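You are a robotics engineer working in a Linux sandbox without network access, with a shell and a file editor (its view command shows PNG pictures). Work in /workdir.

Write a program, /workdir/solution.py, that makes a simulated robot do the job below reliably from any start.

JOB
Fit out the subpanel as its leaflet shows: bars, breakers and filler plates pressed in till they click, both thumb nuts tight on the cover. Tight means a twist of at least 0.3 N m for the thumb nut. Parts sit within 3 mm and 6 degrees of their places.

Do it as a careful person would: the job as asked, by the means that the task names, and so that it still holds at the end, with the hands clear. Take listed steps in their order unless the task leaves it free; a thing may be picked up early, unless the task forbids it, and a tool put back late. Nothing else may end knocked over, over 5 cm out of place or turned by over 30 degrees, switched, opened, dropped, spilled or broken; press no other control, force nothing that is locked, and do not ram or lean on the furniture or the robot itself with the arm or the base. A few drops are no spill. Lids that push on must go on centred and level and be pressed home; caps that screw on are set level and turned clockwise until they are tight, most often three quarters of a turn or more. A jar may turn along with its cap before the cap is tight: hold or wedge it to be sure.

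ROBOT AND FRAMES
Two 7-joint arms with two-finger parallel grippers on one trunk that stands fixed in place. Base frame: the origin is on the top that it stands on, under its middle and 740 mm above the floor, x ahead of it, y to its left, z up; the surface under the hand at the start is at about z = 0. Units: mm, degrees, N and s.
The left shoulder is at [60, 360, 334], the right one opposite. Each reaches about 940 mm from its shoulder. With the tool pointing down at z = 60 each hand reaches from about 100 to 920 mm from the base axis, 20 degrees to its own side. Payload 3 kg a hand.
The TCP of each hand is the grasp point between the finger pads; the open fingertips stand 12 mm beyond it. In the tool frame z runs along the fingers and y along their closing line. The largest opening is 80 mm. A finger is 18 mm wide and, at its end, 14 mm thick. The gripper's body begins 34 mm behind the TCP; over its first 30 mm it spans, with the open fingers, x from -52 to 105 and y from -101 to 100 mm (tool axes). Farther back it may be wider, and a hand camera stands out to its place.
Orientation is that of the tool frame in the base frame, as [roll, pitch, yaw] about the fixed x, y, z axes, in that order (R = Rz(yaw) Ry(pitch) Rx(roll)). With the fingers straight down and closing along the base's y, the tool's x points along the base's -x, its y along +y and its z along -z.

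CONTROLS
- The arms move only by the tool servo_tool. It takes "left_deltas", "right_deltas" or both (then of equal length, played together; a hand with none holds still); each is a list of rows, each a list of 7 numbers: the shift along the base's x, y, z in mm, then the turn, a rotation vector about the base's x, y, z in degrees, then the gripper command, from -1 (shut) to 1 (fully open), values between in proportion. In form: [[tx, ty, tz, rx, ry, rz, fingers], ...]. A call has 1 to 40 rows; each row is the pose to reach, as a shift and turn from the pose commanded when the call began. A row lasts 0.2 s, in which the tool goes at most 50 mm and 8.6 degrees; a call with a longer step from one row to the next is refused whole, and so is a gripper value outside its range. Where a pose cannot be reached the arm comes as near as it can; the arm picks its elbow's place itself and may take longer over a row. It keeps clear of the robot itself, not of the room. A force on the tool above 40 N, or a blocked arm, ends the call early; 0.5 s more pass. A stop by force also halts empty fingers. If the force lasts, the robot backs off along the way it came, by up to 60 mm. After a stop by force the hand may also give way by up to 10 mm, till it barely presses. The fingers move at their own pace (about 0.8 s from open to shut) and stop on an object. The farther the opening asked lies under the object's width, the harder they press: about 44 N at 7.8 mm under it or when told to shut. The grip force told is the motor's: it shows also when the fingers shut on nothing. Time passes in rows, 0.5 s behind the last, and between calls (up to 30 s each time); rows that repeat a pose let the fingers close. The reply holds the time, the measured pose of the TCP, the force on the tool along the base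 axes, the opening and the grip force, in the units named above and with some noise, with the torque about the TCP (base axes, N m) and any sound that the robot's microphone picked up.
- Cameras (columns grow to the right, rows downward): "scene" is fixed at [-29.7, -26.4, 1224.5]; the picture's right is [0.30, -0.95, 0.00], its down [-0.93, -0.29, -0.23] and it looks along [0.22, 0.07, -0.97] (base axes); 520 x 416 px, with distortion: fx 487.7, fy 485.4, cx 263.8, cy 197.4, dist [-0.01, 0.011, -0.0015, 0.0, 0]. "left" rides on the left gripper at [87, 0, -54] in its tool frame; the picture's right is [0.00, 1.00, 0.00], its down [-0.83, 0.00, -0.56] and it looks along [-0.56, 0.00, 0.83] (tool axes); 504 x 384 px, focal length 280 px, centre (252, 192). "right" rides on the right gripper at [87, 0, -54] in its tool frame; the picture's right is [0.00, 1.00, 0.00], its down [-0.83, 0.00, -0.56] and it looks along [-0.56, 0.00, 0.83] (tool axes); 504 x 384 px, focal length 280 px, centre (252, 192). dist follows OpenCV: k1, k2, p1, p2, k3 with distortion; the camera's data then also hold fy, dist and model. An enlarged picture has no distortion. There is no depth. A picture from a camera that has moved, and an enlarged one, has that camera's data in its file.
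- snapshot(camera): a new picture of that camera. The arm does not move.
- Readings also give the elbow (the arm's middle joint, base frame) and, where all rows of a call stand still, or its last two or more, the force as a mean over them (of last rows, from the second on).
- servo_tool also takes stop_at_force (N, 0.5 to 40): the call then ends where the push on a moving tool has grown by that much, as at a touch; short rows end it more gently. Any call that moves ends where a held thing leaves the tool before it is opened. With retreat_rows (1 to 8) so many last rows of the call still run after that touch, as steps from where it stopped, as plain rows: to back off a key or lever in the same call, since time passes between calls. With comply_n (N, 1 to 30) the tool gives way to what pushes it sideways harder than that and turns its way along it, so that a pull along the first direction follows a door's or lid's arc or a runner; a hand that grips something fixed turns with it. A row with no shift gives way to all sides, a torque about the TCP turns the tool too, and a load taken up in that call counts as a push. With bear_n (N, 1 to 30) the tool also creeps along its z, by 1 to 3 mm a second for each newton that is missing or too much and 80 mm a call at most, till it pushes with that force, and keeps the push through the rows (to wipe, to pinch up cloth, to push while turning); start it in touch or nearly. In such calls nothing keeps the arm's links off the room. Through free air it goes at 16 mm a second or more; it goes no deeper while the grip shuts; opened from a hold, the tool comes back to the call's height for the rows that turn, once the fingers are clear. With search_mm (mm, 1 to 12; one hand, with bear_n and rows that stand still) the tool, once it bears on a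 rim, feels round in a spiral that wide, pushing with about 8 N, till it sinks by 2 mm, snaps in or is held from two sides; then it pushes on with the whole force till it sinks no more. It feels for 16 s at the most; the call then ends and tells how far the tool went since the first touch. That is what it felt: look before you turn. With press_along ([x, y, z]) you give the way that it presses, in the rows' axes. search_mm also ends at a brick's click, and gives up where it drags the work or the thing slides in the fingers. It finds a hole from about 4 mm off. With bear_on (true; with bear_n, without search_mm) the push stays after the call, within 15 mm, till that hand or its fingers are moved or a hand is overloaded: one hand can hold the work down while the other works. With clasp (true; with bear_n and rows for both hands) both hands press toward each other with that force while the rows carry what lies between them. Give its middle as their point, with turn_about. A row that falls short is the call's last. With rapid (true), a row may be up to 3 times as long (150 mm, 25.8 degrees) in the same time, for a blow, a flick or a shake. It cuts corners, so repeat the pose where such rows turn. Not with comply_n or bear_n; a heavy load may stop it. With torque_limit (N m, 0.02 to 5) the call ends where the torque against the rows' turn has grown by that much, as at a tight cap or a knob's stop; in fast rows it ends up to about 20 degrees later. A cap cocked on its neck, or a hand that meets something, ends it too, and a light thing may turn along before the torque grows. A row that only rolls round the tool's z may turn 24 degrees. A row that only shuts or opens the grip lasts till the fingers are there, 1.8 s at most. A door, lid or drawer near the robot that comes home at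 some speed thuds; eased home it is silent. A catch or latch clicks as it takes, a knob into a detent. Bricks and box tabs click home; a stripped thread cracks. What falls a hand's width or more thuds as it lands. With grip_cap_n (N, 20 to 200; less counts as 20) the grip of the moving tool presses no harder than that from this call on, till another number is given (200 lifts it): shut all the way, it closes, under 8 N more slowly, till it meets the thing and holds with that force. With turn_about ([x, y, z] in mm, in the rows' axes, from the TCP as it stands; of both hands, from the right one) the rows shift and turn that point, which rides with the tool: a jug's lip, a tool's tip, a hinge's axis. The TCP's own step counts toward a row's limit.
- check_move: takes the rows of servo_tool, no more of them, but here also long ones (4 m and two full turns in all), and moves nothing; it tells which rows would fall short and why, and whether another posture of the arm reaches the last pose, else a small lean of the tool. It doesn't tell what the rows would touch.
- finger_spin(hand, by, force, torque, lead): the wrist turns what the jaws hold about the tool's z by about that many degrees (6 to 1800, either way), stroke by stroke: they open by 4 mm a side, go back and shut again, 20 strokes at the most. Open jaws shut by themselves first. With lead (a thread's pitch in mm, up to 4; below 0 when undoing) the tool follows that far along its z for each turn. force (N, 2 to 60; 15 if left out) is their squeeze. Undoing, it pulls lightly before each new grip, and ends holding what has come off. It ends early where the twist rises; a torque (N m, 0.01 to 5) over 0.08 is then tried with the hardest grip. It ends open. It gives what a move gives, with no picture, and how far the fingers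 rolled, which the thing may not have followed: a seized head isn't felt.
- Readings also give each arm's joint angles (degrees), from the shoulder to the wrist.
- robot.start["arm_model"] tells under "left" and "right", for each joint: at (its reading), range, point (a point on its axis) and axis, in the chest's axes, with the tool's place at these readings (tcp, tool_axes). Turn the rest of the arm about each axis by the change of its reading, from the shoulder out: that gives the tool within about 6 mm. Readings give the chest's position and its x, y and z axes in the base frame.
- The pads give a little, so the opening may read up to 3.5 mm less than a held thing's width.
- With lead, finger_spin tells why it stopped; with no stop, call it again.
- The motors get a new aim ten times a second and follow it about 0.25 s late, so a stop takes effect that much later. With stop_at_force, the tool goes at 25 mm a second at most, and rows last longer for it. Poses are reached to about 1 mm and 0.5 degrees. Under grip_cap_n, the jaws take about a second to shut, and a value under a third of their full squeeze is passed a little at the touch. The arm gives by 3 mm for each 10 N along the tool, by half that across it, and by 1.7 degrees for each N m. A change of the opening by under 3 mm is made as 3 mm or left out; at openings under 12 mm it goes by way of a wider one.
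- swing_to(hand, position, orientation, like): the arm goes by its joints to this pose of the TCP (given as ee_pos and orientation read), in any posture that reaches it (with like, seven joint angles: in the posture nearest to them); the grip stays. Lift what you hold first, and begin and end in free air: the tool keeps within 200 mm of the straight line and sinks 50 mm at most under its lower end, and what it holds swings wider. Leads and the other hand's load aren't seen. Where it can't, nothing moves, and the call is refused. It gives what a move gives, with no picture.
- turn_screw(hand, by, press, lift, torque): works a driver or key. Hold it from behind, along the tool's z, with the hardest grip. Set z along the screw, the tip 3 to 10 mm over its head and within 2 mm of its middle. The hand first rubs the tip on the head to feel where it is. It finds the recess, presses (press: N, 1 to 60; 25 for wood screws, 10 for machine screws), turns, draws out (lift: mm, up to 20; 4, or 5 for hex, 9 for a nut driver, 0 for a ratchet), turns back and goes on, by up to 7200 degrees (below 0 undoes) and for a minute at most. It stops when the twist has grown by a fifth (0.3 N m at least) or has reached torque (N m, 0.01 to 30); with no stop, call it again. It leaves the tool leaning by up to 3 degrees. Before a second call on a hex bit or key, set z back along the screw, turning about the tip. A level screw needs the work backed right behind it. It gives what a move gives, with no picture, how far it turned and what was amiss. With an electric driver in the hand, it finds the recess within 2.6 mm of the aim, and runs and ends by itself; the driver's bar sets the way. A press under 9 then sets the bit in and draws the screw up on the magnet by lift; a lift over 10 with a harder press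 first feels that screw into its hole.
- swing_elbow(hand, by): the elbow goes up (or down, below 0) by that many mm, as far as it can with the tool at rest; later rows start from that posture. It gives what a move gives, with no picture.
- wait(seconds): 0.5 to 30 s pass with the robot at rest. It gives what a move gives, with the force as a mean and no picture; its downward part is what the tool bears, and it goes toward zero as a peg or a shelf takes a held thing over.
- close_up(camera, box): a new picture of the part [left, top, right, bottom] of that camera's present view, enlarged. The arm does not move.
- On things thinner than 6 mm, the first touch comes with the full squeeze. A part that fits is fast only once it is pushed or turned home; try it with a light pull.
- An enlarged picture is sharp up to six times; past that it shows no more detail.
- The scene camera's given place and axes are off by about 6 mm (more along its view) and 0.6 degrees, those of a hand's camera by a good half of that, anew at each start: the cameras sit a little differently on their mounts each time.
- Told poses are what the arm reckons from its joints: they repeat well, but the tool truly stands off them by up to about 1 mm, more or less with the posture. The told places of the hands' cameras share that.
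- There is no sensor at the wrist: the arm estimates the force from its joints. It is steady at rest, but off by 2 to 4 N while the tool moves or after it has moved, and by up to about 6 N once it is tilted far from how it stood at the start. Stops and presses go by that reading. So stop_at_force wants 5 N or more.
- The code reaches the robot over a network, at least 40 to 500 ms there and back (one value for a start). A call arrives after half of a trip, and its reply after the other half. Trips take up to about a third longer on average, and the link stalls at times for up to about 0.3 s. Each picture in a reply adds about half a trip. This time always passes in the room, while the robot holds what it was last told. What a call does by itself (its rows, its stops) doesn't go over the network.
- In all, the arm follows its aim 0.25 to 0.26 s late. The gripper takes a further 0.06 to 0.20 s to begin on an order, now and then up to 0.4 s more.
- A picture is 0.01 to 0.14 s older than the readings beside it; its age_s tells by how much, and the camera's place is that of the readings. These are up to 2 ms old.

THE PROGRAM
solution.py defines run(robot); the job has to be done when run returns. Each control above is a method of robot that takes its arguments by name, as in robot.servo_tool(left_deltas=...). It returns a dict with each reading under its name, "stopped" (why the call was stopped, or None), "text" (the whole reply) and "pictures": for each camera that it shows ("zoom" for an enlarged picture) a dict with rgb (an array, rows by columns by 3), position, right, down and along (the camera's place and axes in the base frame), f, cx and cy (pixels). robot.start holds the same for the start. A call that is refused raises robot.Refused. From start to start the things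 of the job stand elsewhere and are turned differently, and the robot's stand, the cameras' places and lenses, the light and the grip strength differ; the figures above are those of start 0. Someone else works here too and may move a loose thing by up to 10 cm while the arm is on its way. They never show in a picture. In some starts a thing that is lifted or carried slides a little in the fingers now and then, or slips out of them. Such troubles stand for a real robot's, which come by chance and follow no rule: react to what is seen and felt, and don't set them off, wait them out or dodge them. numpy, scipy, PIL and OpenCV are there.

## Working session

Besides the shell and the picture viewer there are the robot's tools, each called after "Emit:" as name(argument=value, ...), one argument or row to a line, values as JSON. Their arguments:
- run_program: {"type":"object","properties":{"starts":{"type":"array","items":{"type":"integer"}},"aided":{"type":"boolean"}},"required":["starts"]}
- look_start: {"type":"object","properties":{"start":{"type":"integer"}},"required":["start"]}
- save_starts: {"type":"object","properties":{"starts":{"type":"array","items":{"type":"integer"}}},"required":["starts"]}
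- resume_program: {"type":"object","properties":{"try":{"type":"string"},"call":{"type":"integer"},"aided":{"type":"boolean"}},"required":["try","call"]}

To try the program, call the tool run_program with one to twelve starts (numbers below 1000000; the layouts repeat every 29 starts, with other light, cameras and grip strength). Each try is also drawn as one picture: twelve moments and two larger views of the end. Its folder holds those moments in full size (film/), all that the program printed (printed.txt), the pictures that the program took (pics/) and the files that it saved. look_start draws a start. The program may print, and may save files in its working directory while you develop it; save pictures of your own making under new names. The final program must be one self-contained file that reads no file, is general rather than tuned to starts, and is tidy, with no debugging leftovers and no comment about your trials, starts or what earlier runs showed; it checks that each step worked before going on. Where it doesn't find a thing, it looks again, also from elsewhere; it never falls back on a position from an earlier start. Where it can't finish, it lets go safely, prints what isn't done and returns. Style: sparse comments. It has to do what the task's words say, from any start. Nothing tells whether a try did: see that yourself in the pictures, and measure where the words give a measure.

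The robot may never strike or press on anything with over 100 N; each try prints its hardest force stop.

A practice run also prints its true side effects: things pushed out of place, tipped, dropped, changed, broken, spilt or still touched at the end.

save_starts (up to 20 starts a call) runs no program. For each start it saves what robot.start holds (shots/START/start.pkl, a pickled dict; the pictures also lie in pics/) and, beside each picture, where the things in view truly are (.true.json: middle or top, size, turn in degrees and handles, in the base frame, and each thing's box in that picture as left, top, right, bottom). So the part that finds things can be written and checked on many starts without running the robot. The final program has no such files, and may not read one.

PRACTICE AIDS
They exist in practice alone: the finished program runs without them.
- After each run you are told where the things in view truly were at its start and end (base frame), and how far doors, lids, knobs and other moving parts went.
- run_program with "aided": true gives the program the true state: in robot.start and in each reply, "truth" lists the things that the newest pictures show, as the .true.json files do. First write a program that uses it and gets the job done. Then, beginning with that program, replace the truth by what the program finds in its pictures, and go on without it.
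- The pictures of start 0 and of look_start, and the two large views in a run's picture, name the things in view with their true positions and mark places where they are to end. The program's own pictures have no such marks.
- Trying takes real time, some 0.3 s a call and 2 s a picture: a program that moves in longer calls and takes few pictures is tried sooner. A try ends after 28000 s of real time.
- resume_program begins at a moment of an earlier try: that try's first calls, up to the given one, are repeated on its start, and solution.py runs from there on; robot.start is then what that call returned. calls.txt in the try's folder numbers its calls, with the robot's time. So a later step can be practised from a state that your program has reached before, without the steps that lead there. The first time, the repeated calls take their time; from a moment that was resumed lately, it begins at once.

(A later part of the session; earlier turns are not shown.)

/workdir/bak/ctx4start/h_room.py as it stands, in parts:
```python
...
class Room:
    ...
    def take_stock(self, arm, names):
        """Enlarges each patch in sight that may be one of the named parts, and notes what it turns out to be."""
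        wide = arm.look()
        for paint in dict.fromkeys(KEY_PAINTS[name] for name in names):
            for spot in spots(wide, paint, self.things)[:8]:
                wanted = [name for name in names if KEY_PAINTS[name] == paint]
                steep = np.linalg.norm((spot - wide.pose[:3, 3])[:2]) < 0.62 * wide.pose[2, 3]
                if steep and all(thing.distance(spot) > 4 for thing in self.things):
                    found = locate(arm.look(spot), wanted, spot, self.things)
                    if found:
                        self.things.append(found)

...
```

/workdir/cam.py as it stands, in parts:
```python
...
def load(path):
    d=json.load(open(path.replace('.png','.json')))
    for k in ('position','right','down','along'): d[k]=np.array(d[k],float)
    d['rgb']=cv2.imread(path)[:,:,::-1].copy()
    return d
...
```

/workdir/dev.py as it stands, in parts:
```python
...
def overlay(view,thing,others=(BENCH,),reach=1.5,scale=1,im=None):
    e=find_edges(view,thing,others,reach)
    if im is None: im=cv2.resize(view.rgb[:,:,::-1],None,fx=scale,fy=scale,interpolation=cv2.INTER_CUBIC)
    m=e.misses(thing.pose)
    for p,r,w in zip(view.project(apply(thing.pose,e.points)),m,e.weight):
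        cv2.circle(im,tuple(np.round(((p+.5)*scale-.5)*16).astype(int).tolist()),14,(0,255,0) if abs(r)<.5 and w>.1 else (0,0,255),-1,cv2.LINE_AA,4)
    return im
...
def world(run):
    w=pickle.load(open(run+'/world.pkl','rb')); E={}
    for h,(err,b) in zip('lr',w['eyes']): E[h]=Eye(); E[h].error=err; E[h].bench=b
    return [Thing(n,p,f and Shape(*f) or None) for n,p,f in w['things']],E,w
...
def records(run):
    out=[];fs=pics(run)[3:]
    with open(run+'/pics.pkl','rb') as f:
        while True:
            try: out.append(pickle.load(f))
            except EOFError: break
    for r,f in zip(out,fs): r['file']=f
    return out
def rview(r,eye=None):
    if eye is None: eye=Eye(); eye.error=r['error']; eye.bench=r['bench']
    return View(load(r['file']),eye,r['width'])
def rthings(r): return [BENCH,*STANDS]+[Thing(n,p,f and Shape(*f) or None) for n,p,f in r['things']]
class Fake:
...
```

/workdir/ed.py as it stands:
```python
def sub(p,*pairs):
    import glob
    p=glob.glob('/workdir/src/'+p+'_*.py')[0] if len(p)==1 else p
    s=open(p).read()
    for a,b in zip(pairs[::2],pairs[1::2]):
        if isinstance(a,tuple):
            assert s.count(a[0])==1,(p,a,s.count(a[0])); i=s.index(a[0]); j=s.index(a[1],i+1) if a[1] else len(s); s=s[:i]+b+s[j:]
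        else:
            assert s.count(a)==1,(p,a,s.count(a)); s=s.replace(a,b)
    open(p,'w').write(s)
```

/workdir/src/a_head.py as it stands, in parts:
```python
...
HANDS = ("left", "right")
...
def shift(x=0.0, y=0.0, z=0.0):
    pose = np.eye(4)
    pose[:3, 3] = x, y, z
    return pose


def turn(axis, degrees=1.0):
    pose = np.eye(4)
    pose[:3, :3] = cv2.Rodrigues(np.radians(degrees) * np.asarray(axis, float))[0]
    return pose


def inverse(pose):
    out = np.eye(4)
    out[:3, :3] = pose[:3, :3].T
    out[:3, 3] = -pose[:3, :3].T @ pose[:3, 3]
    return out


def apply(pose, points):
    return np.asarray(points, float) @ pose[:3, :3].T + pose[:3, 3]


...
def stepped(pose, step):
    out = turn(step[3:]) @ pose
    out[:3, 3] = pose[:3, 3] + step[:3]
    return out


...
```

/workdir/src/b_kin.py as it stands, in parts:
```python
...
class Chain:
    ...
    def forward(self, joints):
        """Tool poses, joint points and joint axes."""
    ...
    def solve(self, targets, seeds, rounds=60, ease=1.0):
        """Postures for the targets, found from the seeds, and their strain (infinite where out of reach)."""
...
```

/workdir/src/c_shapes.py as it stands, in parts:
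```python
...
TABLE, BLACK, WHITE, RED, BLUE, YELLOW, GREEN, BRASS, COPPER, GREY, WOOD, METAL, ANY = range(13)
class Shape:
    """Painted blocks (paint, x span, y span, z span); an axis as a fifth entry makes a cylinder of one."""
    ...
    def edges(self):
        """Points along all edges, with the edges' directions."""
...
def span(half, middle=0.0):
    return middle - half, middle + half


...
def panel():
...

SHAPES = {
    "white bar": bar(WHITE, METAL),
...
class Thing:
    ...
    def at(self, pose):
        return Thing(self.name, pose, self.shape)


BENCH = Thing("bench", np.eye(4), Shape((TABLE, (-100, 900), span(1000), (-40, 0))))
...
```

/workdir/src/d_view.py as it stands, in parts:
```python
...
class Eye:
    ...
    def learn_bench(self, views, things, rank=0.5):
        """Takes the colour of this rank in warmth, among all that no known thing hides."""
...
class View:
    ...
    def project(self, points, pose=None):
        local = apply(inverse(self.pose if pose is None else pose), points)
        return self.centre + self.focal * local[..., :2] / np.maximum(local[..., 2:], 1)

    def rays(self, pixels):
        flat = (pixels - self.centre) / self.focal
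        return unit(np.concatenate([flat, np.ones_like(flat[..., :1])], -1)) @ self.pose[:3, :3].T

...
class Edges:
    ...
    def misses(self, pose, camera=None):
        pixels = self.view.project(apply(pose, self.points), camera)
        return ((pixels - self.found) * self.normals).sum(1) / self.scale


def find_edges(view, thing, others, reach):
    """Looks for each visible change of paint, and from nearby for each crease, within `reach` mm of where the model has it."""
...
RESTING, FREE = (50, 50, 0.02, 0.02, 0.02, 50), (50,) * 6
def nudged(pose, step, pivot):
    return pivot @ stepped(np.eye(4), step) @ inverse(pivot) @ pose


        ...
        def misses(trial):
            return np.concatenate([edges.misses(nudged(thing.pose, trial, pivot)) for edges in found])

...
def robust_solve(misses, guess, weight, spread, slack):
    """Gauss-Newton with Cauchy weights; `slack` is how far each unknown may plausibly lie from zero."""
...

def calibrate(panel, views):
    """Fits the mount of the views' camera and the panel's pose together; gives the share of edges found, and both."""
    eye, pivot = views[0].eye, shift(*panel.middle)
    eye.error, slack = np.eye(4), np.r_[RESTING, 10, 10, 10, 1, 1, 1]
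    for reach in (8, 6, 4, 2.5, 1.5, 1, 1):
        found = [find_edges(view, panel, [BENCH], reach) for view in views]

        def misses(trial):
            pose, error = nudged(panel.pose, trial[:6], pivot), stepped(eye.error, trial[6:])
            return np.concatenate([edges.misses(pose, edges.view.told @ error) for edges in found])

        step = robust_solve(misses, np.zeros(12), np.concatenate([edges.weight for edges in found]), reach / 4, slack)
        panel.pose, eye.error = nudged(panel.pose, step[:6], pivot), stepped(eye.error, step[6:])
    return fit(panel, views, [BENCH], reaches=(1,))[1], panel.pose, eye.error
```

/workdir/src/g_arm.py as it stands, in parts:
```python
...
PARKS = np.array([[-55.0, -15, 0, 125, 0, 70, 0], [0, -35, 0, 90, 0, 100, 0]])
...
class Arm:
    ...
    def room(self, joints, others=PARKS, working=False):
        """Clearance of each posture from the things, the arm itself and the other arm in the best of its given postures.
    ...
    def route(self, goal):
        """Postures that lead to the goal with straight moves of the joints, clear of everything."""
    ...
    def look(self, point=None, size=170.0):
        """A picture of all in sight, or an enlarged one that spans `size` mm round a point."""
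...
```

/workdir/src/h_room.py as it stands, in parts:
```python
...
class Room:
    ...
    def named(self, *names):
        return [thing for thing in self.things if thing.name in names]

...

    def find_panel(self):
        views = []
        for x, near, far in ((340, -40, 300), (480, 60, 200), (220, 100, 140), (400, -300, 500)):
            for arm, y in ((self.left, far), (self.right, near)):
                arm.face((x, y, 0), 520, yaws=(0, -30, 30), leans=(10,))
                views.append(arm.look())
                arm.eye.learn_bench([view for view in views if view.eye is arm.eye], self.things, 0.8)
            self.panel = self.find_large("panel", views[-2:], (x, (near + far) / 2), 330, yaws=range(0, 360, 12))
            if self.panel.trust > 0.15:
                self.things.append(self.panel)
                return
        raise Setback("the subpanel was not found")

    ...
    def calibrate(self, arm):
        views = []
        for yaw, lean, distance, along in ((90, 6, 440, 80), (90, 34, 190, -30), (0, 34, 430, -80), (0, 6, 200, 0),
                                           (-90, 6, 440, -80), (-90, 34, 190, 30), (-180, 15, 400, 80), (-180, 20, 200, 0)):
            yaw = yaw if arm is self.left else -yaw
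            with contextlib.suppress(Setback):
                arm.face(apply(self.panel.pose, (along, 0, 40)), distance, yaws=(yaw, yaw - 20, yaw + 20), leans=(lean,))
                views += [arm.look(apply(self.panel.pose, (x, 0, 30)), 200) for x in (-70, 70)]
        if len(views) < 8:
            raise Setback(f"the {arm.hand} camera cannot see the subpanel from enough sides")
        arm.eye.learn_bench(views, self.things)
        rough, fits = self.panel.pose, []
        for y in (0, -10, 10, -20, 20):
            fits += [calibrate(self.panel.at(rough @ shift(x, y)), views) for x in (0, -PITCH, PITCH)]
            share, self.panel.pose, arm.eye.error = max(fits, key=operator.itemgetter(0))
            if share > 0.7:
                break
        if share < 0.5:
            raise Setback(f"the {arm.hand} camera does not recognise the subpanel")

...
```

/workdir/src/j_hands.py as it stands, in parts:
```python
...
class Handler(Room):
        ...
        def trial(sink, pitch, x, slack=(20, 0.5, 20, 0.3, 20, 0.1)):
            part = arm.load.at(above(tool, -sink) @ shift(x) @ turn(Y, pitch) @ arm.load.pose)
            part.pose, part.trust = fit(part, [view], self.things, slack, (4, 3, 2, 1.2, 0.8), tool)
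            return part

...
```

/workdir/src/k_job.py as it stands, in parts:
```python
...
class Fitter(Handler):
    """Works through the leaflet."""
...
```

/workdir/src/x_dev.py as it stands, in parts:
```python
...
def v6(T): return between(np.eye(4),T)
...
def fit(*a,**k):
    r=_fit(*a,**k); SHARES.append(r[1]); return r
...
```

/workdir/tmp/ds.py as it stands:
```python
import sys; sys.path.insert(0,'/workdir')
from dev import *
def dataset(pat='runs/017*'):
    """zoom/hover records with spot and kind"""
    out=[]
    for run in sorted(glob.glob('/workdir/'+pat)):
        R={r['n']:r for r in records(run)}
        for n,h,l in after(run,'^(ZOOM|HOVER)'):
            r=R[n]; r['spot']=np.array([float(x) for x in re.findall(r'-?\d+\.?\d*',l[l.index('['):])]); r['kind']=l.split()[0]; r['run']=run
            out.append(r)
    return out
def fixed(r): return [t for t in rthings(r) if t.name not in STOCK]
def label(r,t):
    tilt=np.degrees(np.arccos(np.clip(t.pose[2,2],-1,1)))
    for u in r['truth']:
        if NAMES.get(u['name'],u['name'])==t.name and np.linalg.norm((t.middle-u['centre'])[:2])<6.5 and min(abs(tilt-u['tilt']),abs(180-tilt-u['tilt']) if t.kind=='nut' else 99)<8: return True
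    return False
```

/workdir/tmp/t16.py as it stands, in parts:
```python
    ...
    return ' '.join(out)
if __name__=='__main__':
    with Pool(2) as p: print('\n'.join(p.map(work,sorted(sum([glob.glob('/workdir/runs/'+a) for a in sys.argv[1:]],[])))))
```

View /workdir/tmp/a.png

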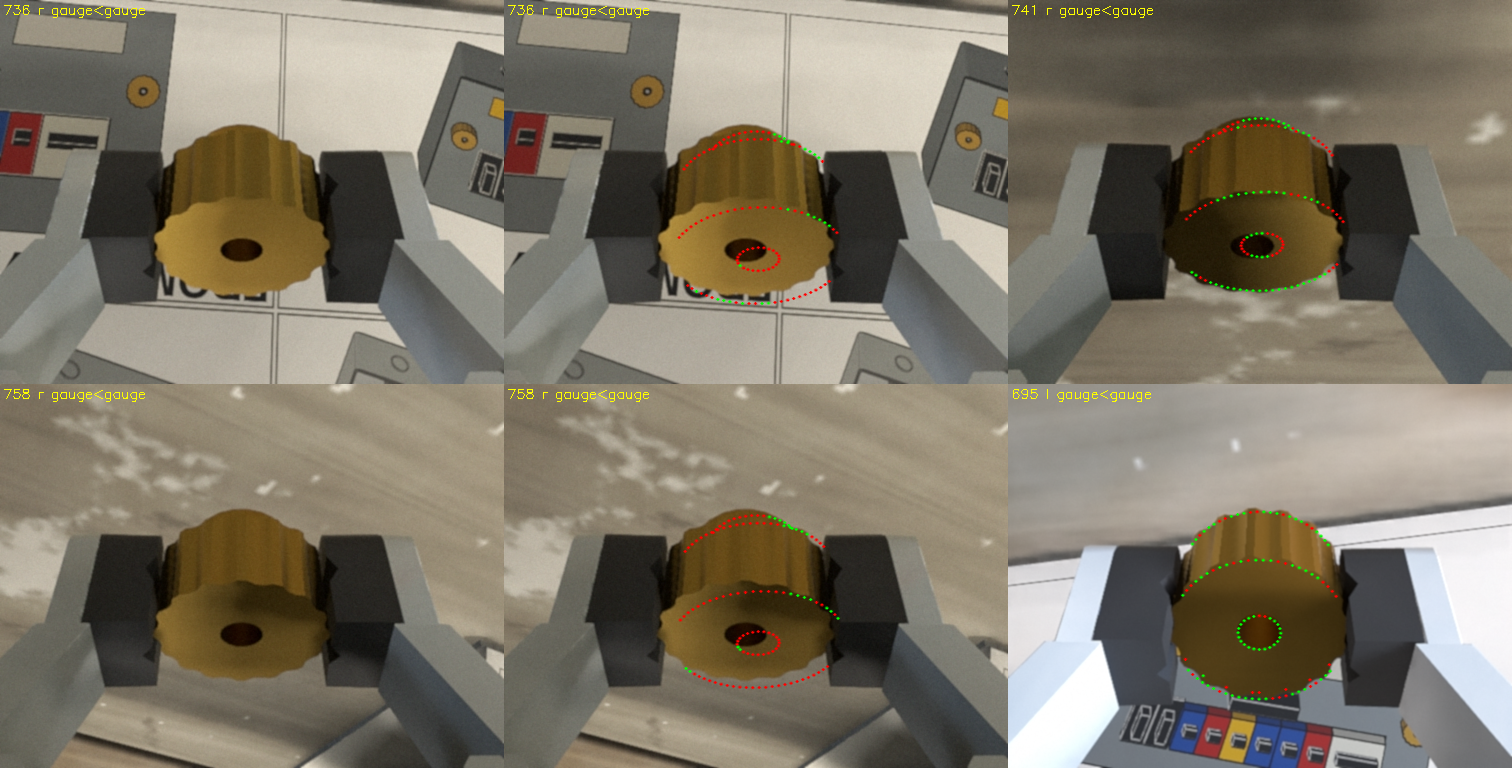

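```bash
cd /workdir && export OMP_NUM_THREADS=1; for r in runs/034*; do echo $r; grep "^   calibrate" $r/log.txt | cut -c14-160; done; grep -c "r look<calibrate" runs/034*/log.txt | tr '\n' ' ';  grep -c "l look<calibrate" runs/034*/log.txt | cut -d: -f2 | tr '\n' ' '; grep "sight_panel [0-9]\|>> seat" runs/034_start142/log.txt | cut -c1-120
```

```text
runs/034_start116
10.1s [-1.97  3.28 -1.53 -0.21  0.07  0.08] [324.39 200.35   0.1   -0.15  -0.1  -89.79]
9.7s [-0.31 -4.42 -1.64 -0.32  0.04  0.24] [324.76 199.31   0.14  -0.22  -0.08 -90.07]
runs/034_start117
10.4s [-1.24 -2.9  -1.08 -0.29  0.29 -0.31] [325.67 200.3    0.13  -0.01   0.1  -89.79]
9.7s [-0.42 -2.23 -0.6   0.06  0.    0.1 ] [325.12 200.92   0.17  -0.09   0.11 -90.08]
runs/034_start120
13.1s [ 0.98  2.66  6.63 -0.04  0.29 -0.12] [325.99   0.38   0.15  -0.09   0.05 -90.07]
13.0s [-2.68  1.22 -1.41 -0.14 -0.05  0.16] [325.54   1.13   0.24  -0.29   0.19 -90.04]
runs/034_start122
9.8s [ 2.28 -1.32 11.12 -0.06 -0.3  -0.46] [325.74 200.93   0.1   -0.07   0.03 -89.73]
9.6s [ 0.76 -1.02  2.82 -0.11 -0.04 -0.38] [324.4  200.26   0.14  -0.21   0.04 -89.97]
runs/034_start123
10.8s [-0.19 -1.76 -9.64 -0.43 -0.14  0.15] [324.92 200.35   0.05  -0.16   0.02 -90.21]
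9.9s [ 4.28  0.91 -9.63 -0.06 -0.01 -0.13] [324.19 199.1    0.06  -0.13  -0.03 -90.06]
runs/034_start124
13.1s [-1.02  0.29  2.14  0.19  0.34  0.06] [324.79  -0.21   0.28  -0.15   0.12 -90.  ]
13.2s [-3.21 -3.78 -2.89 -0.47 -0.01  0.25] [325.83   0.46   0.41  -0.19   0.16 -90.08]
runs/034_start125
10.1s [ 1.08  2.11  4.07  0.39 -0.39 -0.38] [324.25 199.43   0.07   0.01  -0.06 -89.66]
9.7s [ 1.64  3.1  -2.52  0.03  0.01  0.12] [325.99 199.69   0.1    0.02   0.01 -89.93]
runs/034_start132
10.5s [-0.5  -2.15  6.78 -0.07 -0.28  0.46] [324.51 199.23   0.13  -0.03   0.03 -90.17]
9.7s [-0.27  0.49  1.54 -0.18 -0.01  0.08] [325.18 199.81   0.19   0.02   0.09 -89.95]
runs/034_start134
13.1s [ 1.33 -4.29 -0.84  0.01 -0.11  0.23] [324.89 100.53   0.2   -0.08   0.23 -89.95]
12.5s [-3.19 -3.37  7.43 -0.04  0.41  0.26] [325.12 100.83   0.22  -0.15   0.13 -89.96]
runs/034_start139
12.1s [-0.58 -1.63 -6.69 -0.27 -0.37  0.02] [325.37 150.88   0.07  -0.05   0.05 -90.  ]
12.8s [ 0.35 -3.43  2.79  0.22 -0.12 -0.08] [324.23 150.76   0.07  -0.23   0.22 -89.97]
runs/034_start142
44.9s [-2.24 -1.13  1.77 -0.44  0.33  1.38] [325.09 198.81   0.09  -0.16  -0.12 -91.36]
9.8s [ 1.03 -2.31 -3.22 -0.13  0.32 -0.14] [325.04 200.58   0.05  -0.04   0.02 -89.93]
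runs/034_start144
10.6s [-1.04 -1.05  2.63 -0.33 -0.11 -0.41] [325.69 201.25   0.21   0.14   0.07 -89.72]
9.7s [ 1.05 -1.63  1.73  0.15  0.1  -0.15] [325.57 201.12   0.24  -0.03   0.08 -89.95]
runs/034_start116/log.txt:12 runs/034_start117/log.txt:12 runs/034_start120/log.txt:16 runs/034_start122/log.txt:12 runs/034_start123/log.txt:12 runs/034_start124/log.txt:16 runs/034_start125/log.txt:12 runs/034_start132/log.txt:12 runs/034_start134/log.txt:16 runs/034_start139/log.txt:14 runs/034_start142/log.txt:12 runs/034_start144/log.txt:12 12 12 16 12 12 16 12 12 16 16 12 12 >> seat white bar right 3.03 [-0.    1.    0.01]
   sight_panel 0.3s 0.59 [ 0.49 -3.69  0.33 -0.   -0.   -0.61]
>> seat green bar right 2.83 [-0.    0.96  0.28]
   sight_panel 0.3s 0.58 [-3.17 -3.46  0.05 -0.   -0.   -0.55]
>> seat main breaker right 0.93 [ 0.   -1.    0.01]
   sight_panel 0.5s 0.68 [-2.94 -0.93  0.03 -0.    0.   -0.74]
>> seat red breaker right 1.82 [ 0.   -1.    0.01]
   sight_panel 0.6s 0.65 [-2.2  -0.71  0.08 -0.    0.   -0.88]
>> seat blue breaker right 1.7 [ 0.   -1.    0.01]
   sight_panel 0.7s 0.72 [-1.8  -0.83  0.07 -0.    0.   -0.94]
>> seat blue breaker right 1.44 [ 0. -1. -0.]
   sight_panel 0.8s 0.73 [-1.37 -0.68  0.15 -0.    0.   -0.99]
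>> seat yellow breaker right 1.49 [ 0. -1.  0.]
   sight_panel 0.8s 0.71 [-0.97 -0.42  0.22 -0.    0.   -1.07]
>> seat red breaker right 1.4 [ 0. -1.  0.]
   sight_panel 0.8s 0.69 [-0.41 -0.33  0.14 -0.    0.   -1.13]
>> seat blue breaker right 1.56 [ 0.   -1.    0.01]
   sight_panel 0.8s 0.62 [-0.02 -0.3   0.05 -0.    0.   -1.06]
>> seat cover left 3.36 [ 0. -1.  0.]
   sight_panel 1.2s 0.58 [ 0.66 -0.05  0.03  0.    0.   -0.14]
```

```bash
cd /workdir && export OMP_NUM_THREADS=1; cat > tmp/n9.py <<'E'
from ds import *
R=[r for r in records('/workdir/runs/034_start142') if 'calibrate' in r['who'] and r['hand']=='right']
T,E,w=world('/workdir/runs/034_start142'); eye=E['r']; views=[rview(r,eye) for r in R]; rough=rthings(R[0])[5]
print(v6(rough.pose))
for name,p in (('rough',rough.pose),('true',shift(325,200)@turn(Z,-90))):
    s,pose,err=calibrate(rough.at(p),views); print(name,s,v6(pose),v6(err),[round(fit(rough.at(pose),[v],[BENCH],(0.01,)*6,reaches=(1,))[1],2) for v in views])
    s,pose,err=calibrate(rough.at(pose),views); print('again',s,v6(pose),v6(err))
print([v6(v.told).round() for v in views[::2]])
E
cd tmp; python3 n9.py | sed 's/np.float64//g'; grep -h "best_fit.*panel" ../runs/03[04]*/log.txt | cut -c20-120 | awk '{print}' | head -24
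```

```text
[323.06 198.91   0.    -0.01   0.   -90.12]
rough 0.6607252321746178 [325.09 198.81   0.09  -0.16  -0.12 -91.36] [-2.24 -1.13  1.77 -0.44  0.33  1.38] [(0.63), (0.66), (0.68), (0.61), (0.83), (0.73), (0.44), (0.46), (0.58), (0.77), (0.81), (0.87)]
again 0.6588636967010689 [325.1  198.79   0.17  -0.22  -0.15 -91.35] [-2.24 -1.09  1.7  -0.44  0.33  1.38]
true 0.6613494594715288 [325.09 198.82   0.09  -0.15  -0.11 -91.36] [-2.24 -1.12  1.76 -0.44  0.33  1.38] [(0.63), (0.67), (0.67), (0.6), (0.83), (0.73), (0.44), (0.46), (0.58), (0.78), (0.81), (0.87)]
again 0.6605411223330205 [325.09 198.8    0.18  -0.21  -0.14 -91.35] [-2.24 -1.09  1.69 -0.44  0.33  1.38]
[array([308., 163., 478., 171.,  30.,   1.]), array([360., 328., 198., 144., -26.,  -8.]), array([303., 190., 239., 101., 145.,   8.]), array([288.,  68., 198.,  29., 164.,  51.]), array([ 422.,   82.,  427.,   98., -140.,  -19.]), array([ 393.,  198.,  228.,  116., -116.,  -21.])]
nel [328.3  101.29  40.51] z [0. 0. 1.] x [ 0. -1.  0.] 0.34
nel [329.67 196.53  40.5 ] z [-0.  0.  1.] x [-0.01 -1.    0.  ] 0.25
nel [328.14 194.45  40.51] z [0. 0. 1.] x [-0. -1.  0.] 0.43
nel [323.2    0.62  40.49] z [0. 0. 1.] x [ 0. -1.  0.] 0.27
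nel [324.58 202.64  40.49] z [ 0. -0.  1.] x [-0.01 -1.   -0.  ] 0.36
nel [325.43 200.78  40.49] z [ 0. -0.  1.] x [-0. -1. -0.] 0.33
nel [323.49 199.49  40.5 ] z [-0. -0.  1.] x [ 0. -1. -0.] 0.28
nel [322.61 150.68  40.48] z [ 0. -0.  1.] x [-0. -1. -0.] 0.36
nel [323.3  198.27  40.5 ] z [0. 0. 1.] x [ 0.01 -1.    0.  ] 0.3
nel [326.93 195.33  40.5 ] z [ 0. -0.  1.] x [ 0. -1. -0.] 0.31
nel [323.01 198.55  40.51] z [0. 0. 1.] x [ 0.01 -1.    0.  ] 0.38
nel [324.09 193.94  40.5 ] z [0. 0. 1.] x [-0. -1.  0.] 0.41
nel [325.77 198.8   40.49] z [-0. -0.  1.] x [ 0.01 -1.   -0.  ] 0.25
nel [327.45 201.03  40.49] z [-0. -0.  1.] x [ 0. -1. -0.] 0.4
nel [324.88  -4.08  40.5 ] z [ 0. -0.  1.] x [-0. -1. -0.] 0.28
nel [325.06 197.75  40.5 ] z [ 0. -0.  1.] x [-0.01 -1.   -0.  ] 0.27
nel [322.2  197.96  40.49] z [ 0. -0.  1.] x [-0. -1. -0.] 0.31
nel [327.04  -1.22  40.49] z [0. 0. 1.] x [ 0. -1.  0.] 0.34
nel [324.8  197.27  40.5 ] z [ 0. -0.  1.] x [ 0. -1. -0.] 0.36
nel [323.12 198.61  40.5 ] z [0. 0. 1.] x [ 0.01 -1.    0.  ] 0.31
nel [328.46 101.24  40.51] z [0. 0. 1.] x [ 0.01 -1.    0.  ] 0.34
nel [329.26 148.04  40.51] z [-0.  0.  1.] x [ 0.01 -1.    0.  ] 0.3
nel [323.07 198.91  40.5 ] z [0. 0. 1.] x [-0. -1.  0.] 0.4
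nel [323.94 202.02  40.52] z [0. 0. 1.] x [-0. -1.  0.] 0.35
```

```bash
cd /workdir && export OMP_NUM_THREADS=1; cat > tmp/n10.py <<'E'
from ds import *
def pads(w,t=10.5,tip=12,back=-6,h=9): return Shape(*[(p,span(h),(s*(w/2+a),s*(w/2+b)),(back,tip)) for s in (-1,1) for p,a,b in ((BLACK,0,t),(GREY,t,14))])
if __name__=='__main__':
    ims=[]
    for run,hand in (('034_start116','right'),('034_start122','left'),('034_start142','right')):
        T,E,w=world('/workdir/runs/'+run); r=[r for r in records('/workdir/runs/'+run) if 'find_panel' in r['who'] and r['hand']==hand][0]
        v=rview(r,E[hand[0]]); v.fingers=Thing('pads',v.fingers.pose,pads(r['width'])); im=overlay(v,v.fingers,scale=4); ims.append(im[1040:1420,420:1600]); print(r['width'])
    cv2.imwrite('/workdir/tmp/a.png',np.vstack(ims))
E
cd tmp; python3 n10.py
```

```text
79.9
80.0
80.0
```

View /workdir/tmp/a.png

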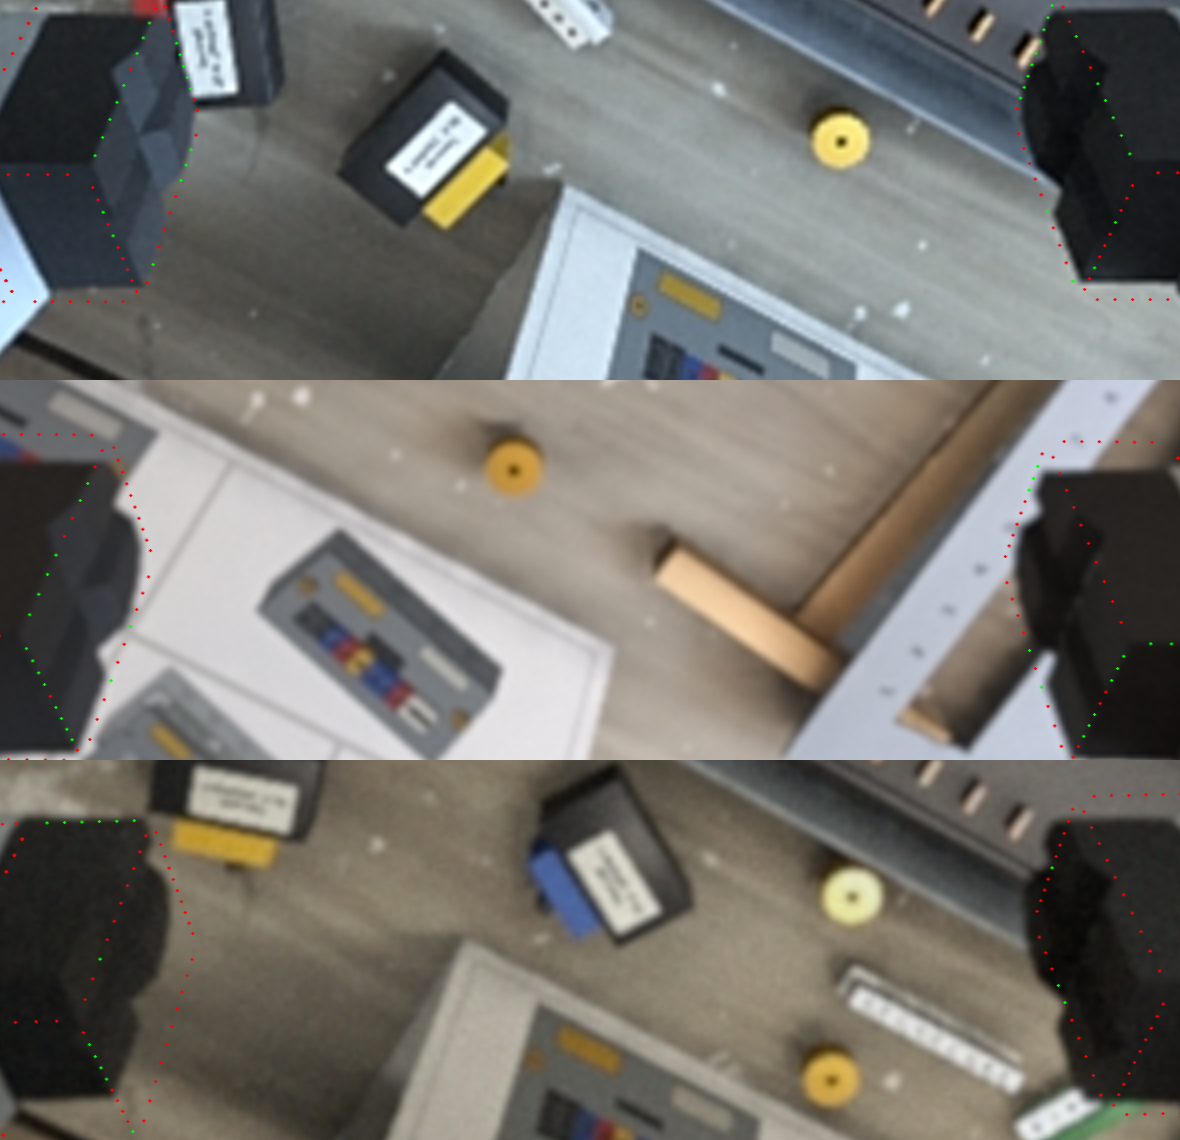

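```bash
cd /workdir && export OMP_NUM_THREADS=1; cat > tmp/n11.py <<'E'
from ds import *
from n10 import pads
V=[]
for run in sorted(glob.glob('/workdir/runs/03[04]*')):
    T,E,w=world(run)
    for hand in HANDS:
        if run.endswith('142') and hand=='right': continue
        r=[r for r in records(run) if 'find_panel' in r['who'] and r['hand']==hand][0]; V.append((rview(r,E[hand[0]]),r['width']))
p=dict(t=10.5,tip=10.7,back=-5.5,h=8.3); G=collections.defaultdict(list)
for v,w in V:
    v.fingers=Thing('pads',v.fingers.pose,pads(80,**p)); e=find_edges(v,v.fingers,[BENCH],1.5); m=e.misses(v.fingers.pose)
    P=np.abs(e.points*(0,1,0))+e.points*(1,0,1)
    for q,pt,mm,n,wt,sc in zip(P,e.points,m,e.normals,e.weight,e.scale):
        key=tuple(round(float(x),1) if min(abs(x-c) for c in cs)<1e-6 else None for x,cs in zip(q,((p['h'],-p['h']),(40,40+p['t'],54),(p['tip'],p['back']))))
        k=[i for i in range(3) if key[i] is not None][-1]; d=np.eye(3)[k]*(np.sign(pt[1]) if k==1 else 1)
        g=((v.project(apply(v.fingers.pose,pt+d))-v.project(apply(v.fingers.pose,pt)))@n)/sc
        if wt>0.2: G[key].append((-mm*np.sign(g),abs(g)))
for k,x in G.items(): x=np.array(x); print(k,len(x),np.quantile(x[:,0],[.2,.5,.8]),x[:,1].mean().round(2))
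E
cd tmp; python3 n11.py
```

```text
(None, 40.0, -5.5) 620 [-0.24  0.2   0.75] 0.64
(None, 40.0, 10.7) 922 [-0.13  0.35  0.83] 0.53
(-8.3, None, -5.5) 518 [-0.16  0.29  0.85] 0.88
(8.3, None, -5.5) 433 [0.17 0.54 1.01] 0.84
(8.3, None, 10.7) 716 [-0.61 -0.23  0.24] 0.77
(-8.3, 40.0, None) 788 [0.02 0.36 0.84] 0.92
(8.3, 50.5, None) 1680 [-0.88 -0.59 -0.34] 0.84
(8.3, 54.0, None) 743 [0.49 0.8  1.06] 0.82
(None, 50.5, -5.5) 376 [0.85 1.07 1.27] 0.71
(8.3, 40.0, None) 544 [0.07 0.36 0.73] 0.89
(None, 54.0, -5.5) 3 [0.86 0.92 1.21] 0.72
```

```bash
cd /workdir && export OMP_NUM_THREADS=1; python3 - <<'E'
from ed import sub
sub('d',('def calibrate(panel, views):',''),'''def calibrate(panel, stations):
    """Fits a camera's mount and the panel's pose to views of the finger pads and the panel; gives the share of edges found, and both.

    Each station is a wide view and close ones, taken where the arm stood a little off its told pose."""
    eye, guess = stations[0][0].eye, np.zeros(12 + 6 * len(stations))

    def sights(trial):
        own, mount, *offs = trial.reshape(-1, 6)
        pose, eye.error = nudged(panel.pose, own, shift(*panel.middle)), stepped(np.eye(4), mount)
        return [(view, view.fingers if view is views[0] else panel.at(nudged(pose, off, view.fingers.pose)))
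                for views, off in zip(stations, offs) for view in views]

    for reach in (8, 6, 4, 3, 2.5, 1.5, 1, 1):
        found = [find_edges(view, thing, [BENCH], reach) for view, thing in sights(guess)]

        def misses(trial):
            return np.concatenate([edges.misses(thing.pose) for edges, (_, thing) in zip(found, sights(trial))])

        play = np.tile((0.7, 0.7, 0.7, 0.15, 0.15, 0.15), len(stations)) * (1 if reach < 4 else 0.02)
        slack = np.r_[RESTING, 5, 5, 10, 0.5, 0.5, 0.5, play]
        guess = robust_solve(misses, guess, np.concatenate([edges.weight for edges in found]), reach / 4, slack)
    shares = [fit(thing, [view], [BENCH], reaches=(1,))[1] for view, thing in sights(guess) if thing is not view.fingers]
    return np.mean(shares), nudged(panel.pose, guess[:6], shift(*panel.middle)), eye.error
''')
sub('c','''SHAPES = {''','''def pads(opening):
    return Shape(*[(BLACK, span(8.2), span(4.8, side * (opening / 2 + 5.2)), (-5, 10.3)) for side in (-1, 1)])


SHAPES = {''')
sub('h','''        views = []
        for yaw, lean, distance, along''','''        stations = []
        for yaw, lean, distance, along''',
'''                views += [arm.look(apply(self.panel.pose, (x, 0, 30)), 200) for x in (-70, 70)]
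        if len(views) < 8:''','''                wide = arm.look()
                wide.fingers.shape = pads(arm.width)
                stations.append([wide] + [arm.look(apply(self.panel.pose, (x, 0, 30)), 200) for x in (-70, 70)])
        if len(stations) < 4:''',
'''        arm.eye.learn_bench(views, self.things)
''','''        arm.eye.learn_bench([view for views in stations for view in views[1:]], self.things)
''','shift(x, y)), views)','shift(x, y)), stations)')
E
cat > tmp/n12.py <<'E'
from ds import *
from multiprocessing import Pool
def work(job):
    run,hand=job; T,E,w=world(run); eye=E[hand[0]]; old=eye.error.copy(); A=[r for r in records(run) if r['hand']==hand]
    R=[r for r in A if 'calibrate' in r['who']]; W=[r for r in A if r['file'].endswith(hand+'.png') and r['width']>79]; S=[]
    for k in range(0,len(R),2):
        wide=rview(W[k//2%len(W)],eye); wide.fingers.shape=pads(80); S.append([wide,rview(R[k],eye),rview(R[k+1],eye)])
    rough=rthings(R[0])[5]; t=time.process_time(); s,pose,err=calibrate(rough,S); t=time.process_time()-t
    G=[r for r in A if r['load'] and r['load'][0].split()[-1] in('breaker','nut','plate')][::4][:10]; out=[]
    for e in (old,err):
        eye.error=e; o=[]
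        for r in G:
            v=rview(r,eye); tool=v.fingers.pose; p=Thing(r['load'][0],tool@r['load'][1]); q,sh=fit(p,[v],rthings(r),(20,5,20,.3,20,.1),(3,2,1.2,.8),tool)
            o.append((apply(inverse(tool)@q,(0,0,apply(inverse(q)@tool,(0,0,0))[2]))[1],sh))
        out.append(np.median(o,0) if o else np.zeros(2))
    return f'{run[-3:]} {hand[0]} {s:.2f} {t:.0f}s pose {v6(pose)[[0,1,5]]} d {v6(err)-v6(old)} y,share {out[0]} {out[1]}'
if __name__=='__main__':
    with Pool(2) as p:
        for l in p.imap(work,[(r,h) for r in sorted(sum([glob.glob('/workdir/runs/'+a) for a in sys.argv[1:]],[])) for h in HANDS]): print(l)
E
cd tmp; time python3 n12.py '034*'
```

```text
116 l 0.86 5s pose [324.76 199.51 -89.88] d [ 0.64  0.13  0.05  0.08 -0.09 -0.22] y,share [-0.29  0.86] [-0.02  0.87]
116 r 0.89 5s pose [324.66 200.56 -90.03] d [ 0.01  0.05 -0.69  0.05  0.02  0.22] y,share [0.06 0.92] [0.04 0.92]
117 l 0.82 4s pose [325.18 200.73 -90.02] d [ 0.02 -0.16 -0.5   0.01  0.02 -0.07] y,share [0. 0.] [0. 0.]
117 r 0.85 5s pose [326.14 199.99 -90.05] d [ 0.05  0.34 -0.92  0.1   0.05  0.28] y,share [0. 0.] [0. 0.]
120 l 0.84 6s pose [325.56   0.92 -89.98] d [ 0.33 -0.29 -0.03 -0.02 -0.04 -0.08] y,share [-0.27  0.91] [0.02 0.91]
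120 r 0.85 6s pose [326.03   0.31 -90.  ] d [ 0.12  0.61 -1.03  0.11  0.01 -0.08] y,share [-0.1   0.92] [0.03 0.91]
122 l 0.84 4s pose [324.46 200.55 -90.  ] d [ 0.   -0.37  0.12 -0.04  0.02  0.02] y,share [0.01 0.85] [0.05 0.85]
122 r 0.86 4s pose [325.92 200.94 -90.15] d [-0.1   0.48 -0.84  0.08  0.03  0.42] y,share [0.3  0.91] [0.03 0.92]
123 l 0.81 4s pose [324.22 199.11 -90.13] d [-0.23  0.14  0.3   0.04  0.05  0.09] y,share [0.03 0.88] [-0.13  0.89]
123 r 0.80 4s pose [325.14 200.53 -90.07] d [-0.35  0.23  0.16  0.11  0.09 -0.15] y,share [-0.07  0.83] [-0.13  0.85]
124 l 0.88 6s pose [325.73   0.24 -89.92] d [ 0.17 -0.02 -0.29  0.03 -0.03 -0.19] y,share [-0.16  0.93] [0.02 0.92]
124 r 0.87 6s pose [325.04  -0.76 -89.96] d [ 0.4  -0.2  -1.27  0.02 -0.03 -0.06] y,share [-0.22  0.88] [0.13 0.89]
125 l 0.84 4s pose [325.98 199.36 -90.02] d [-0.36 -0.26 -0.45  0.03  0.08  0.09] y,share [0.11 0.93] [-0.01  0.92]
125 r 0.88 4s pose [324.36 199.37 -89.91] d [-0.28  0.18 -0.89  0.04  0.08  0.27] y,share [0.2  0.89] [-0.01  0.89]
132 l 0.85 4s pose [325.35 199.46 -90.07] d [-0.36  0.17 -0.46  0.05  0.08  0.12] y,share [0.25 0.9 ] [0.01 0.9 ]
132 r 0.84 4s pose [324.75 199.03 -89.93] d [-0.29  0.55 -1.07  0.12  0.09 -0.23] y,share [0.02 0.88] [0.03 0.86]
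134 l 0.87 6s pose [325.11 100.88 -89.92] d [-0.11 -0.08 -0.25  0.04  0.03 -0.03] y,share [-0.01  0.93] [-0.03  0.94]
134 r 0.89 6s pose [325.1  100.19 -89.93] d [-0.3   0.37 -1.07  0.08  0.07 -0.  ] y,share [0.11 0.92] [0.   0.92]
139 l 0.85 6s pose [324.39 150.68 -89.91] d [-0.02  0.17 -0.22  0.09  0.04 -0.05] y,share [-0.01  0.93] [-0.01  0.93]
139 r 0.89 5s pose [325.71 150.77 -89.96] d [-0.07  0.55 -0.8   0.12  0.05 -0.03] y,share [-0.06  0.9 ] [-0.03  0.91]
142 l 0.83 4s pose [325.27 199.93 -90.03] d [ 0.05  0.02 -0.19  0.06  0.02  0.11] y,share [-0.69  0.88] [-0.65  0.87]
142 r 0.78 4s pose [325.11 199.09 -90.09] d [ 1.16  1.48 -0.93  0.39 -0.19 -1.37] y,share [-1.2   0.82] [0.26 0.87]
144 l 0.86 4s pose [325.52 201.02 -90.04] d [ 0.11 -0.14 -0.45 -0.03 -0.01  0.08] y,share [0.   0.93] [0.   0.92]
144 r 0.87 4s pose [325.94 200.66 -90.  ] d [-0.24  0.68 -1.26  0.12  0.08  0.32] y,share [0.24 0.87] [-0.02  0.89]
real	1m17.669s
user	2m24.596s
sys	0m1.640s
```

```bash
cd /workdir && export OMP_NUM_THREADS=1; cat > tmp/n13.py <<'E'
from ds import *
from multiprocessing import Pool
def work(job):
    run,hand=job; T,E,w=world(run); eye=E[hand[0]]; old=eye.error.copy(); A=[r for r in records(run) if r['hand']==hand]
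    R=[r for r in A if 'calibrate' in r['who']]; W=[r for r in A if r['file'].endswith(hand+'.png') and r['width']>79]; S=[]
    for k in range(0,len(R),2):
        wide=rview(W[k//2%len(W)],eye); wide.fingers.shape=pads(80); S.append([wide,rview(R[k],eye),rview(R[k+1],eye)])
    rough=rthings(R[0])[5]; o=[]
    for d in ((25.4,0),(0,14),(9,5),(0,0)):
        s,pose,err=calibrate(rough.at(rough.pose@shift(*d)),S); o.append(f'{s:.2f}{pose[:2,3].round()}')
    out=[]
    for e in (old,err):
        eye.error=e; D=[]
        for r in [r for r in A if 'confirm<pick' in r['who']]:
            v=rview(r,eye); Th=rthings(r); c=v.pose[:3,3]-v.rays(v.size/2)*(v.pose[2,3]-12)/v.rays(v.size/2)[2]
            p=min(Th[6:],key=lambda t:np.linalg.norm(t.middle-c))
            nxt=[q for q in A if q['n']>r['n']][:2]
            if p.kind!='breaker' or len(nxt)<2 or not nxt[0]['load']: continue
            q,sh=fit(p,[v],[t for t in Th if t is not p]); D.append(apply(inverse(v.fingers.pose),q[:3,3]))
        out.append(np.array(D).reshape(-1,3))
    return f'{run[-3:]} {hand[0]} {o} hover shift {np.median(out[1]-out[0],0) if len(out[0]) else 0}'
with Pool(2) as p:
    for l in p.imap(work,[(r,h) for r in sorted(glob.glob('/workdir/runs/034*'))[2::2] for h in HANDS]): print(l)
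E
cd tmp; python3 n13.py; cat > n14.py <<'E'
from ds import *
w=pickle.load(open('/workdir/runs/034_start117/w192.pkl','rb')); room=Fitter(Fake(1))
room.things+=[Thing(n,p,f and Shape(*f) or None) for n,p,f in w['things']]; room.panel=room.named('panel')[0]
rd=room.left.readings; rd['left_joint angles']=[58.7, 18.9, 14.5, 117.5, -53.0, 68.9, -120.6]; rd['right_joint angles']=[27.3, 21.3, 5.3, 117.4, 0.5, 86.3, 92.7]; rd['left_width']=37; rd['right_width']=16
room.right.load=Thing(*w['loads'][1][:2])
for a in room.arms:
    t=a.chain.forward(a.joints)[0]
    print(a.hand,a.room(a.joints,a.other.joints),a.room(a.joints,a.other.joints,True),a.room(a.joints),a.room(PARKS[0],a.other.joints))
    for rise,back in ((70, 0), (0, 120), (150, 60)):
        j=a.chain.solve(shift(z=rise)@t@shift(z=-back),a.joints,20,0)[0][0]; print(j,a.room(np.linspace(a.joints,j,6),a.other.joints))
    ok=0
    for k in range(3):
        try: a.route(PARKS[0]); ok+=1
        except Setback: pass
    print(ok)
E
python3 n14.py
```

```text
120 l ['0.61[326. -24.]', '0.29[341.   1.]', '0.84[326.   1.]', '0.84[326.   1.]'] hover shift [0.26 0.11 0.  ]
120 r ['0.62[326. -25.]', '0.42[332.  -0.]', '0.85[326.   0.]', '0.85[326.   0.]'] hover shift [-0.11  0.11 -0.  ]
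123 l ['0.61[324. 174.]', '0.33[335. 197.]', '0.81[324. 199.]', '0.81[324. 199.]'] hover shift [0.03 0.03 0.01]
123 r ['0.60[325. 175.]', '0.62[327. 201.]', '0.80[325. 201.]', '0.80[325. 201.]'] hover shift [ 0.12 -0.07  0.  ]
125 l ['0.62[326. 174.]', '0.37[336. 199.]', '0.84[326. 199.]', '0.84[326. 199.]'] hover shift [ 0.21 -0.05  0.2 ]
125 r ['0.68[324. 174.]', '0.25[340. 199.]', '0.88[324. 199.]', '0.88[324. 199.]'] hover shift [ 0.15 -0.   -0.  ]
134 l ['0.63[325.  75.]', '0.25[340. 101.]', '0.87[325. 101.]', '0.87[325. 101.]'] hover shift [ 0.25 -0.02  0.  ]
134 r ['0.67[325.  75.]', '0.26[341. 100.]', '0.64[328. 101.]', '0.89[325. 100.]'] hover shift [ 0.04 -0.08 -0.  ]
142 l ['0.58[325. 175.]', '0.25[340. 200.]', '0.80[325. 200.]', '0.83[325. 200.]'] hover shift [0.15 0.07 0.06]
142 r ['0.59[325. 174.]', '0.41[332. 199.]', '0.82[325. 199.]', '0.78[325. 199.]'] hover shift [-0.12  0.12 -0.  ]
left [16.42] [45.63] [31.62] [40.]
[  58.24   12.33   15.58  116.13  -49.22   73.66 -127.07] [16.42 17.05 20.05 18.87 17.81 16.51]
[  64.16   15.8    19.23  108.88  -45.98   82.32 -123.82] [ 16.42  23.49   2.64 -14.8  -23.78 -36.4 ]
[  60.08    7.14   19.53  105.41  -44.07   87.81 -135.21] [ 16.42  14.95   6.   -18.78 -27.58 -47.76]
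0
right [16.43] [45.63] [40.] [19.47]
[ 27.09  14.74   5.52 115.33   1.    94.91  92.58] [16.43 19.12 18.81 19.87 17.13  6.6 ]
[ 27.58  27.72   5.2   93.15   0.11 104.14  93.07] [16.43 22.79 29.19 35.57 36.33 34.  ]
[ 27.05  15.03   5.61  96.01   1.09 113.94  93.01] [16.43 22.69 23.79 37.63 23.72 38.49]
0
```

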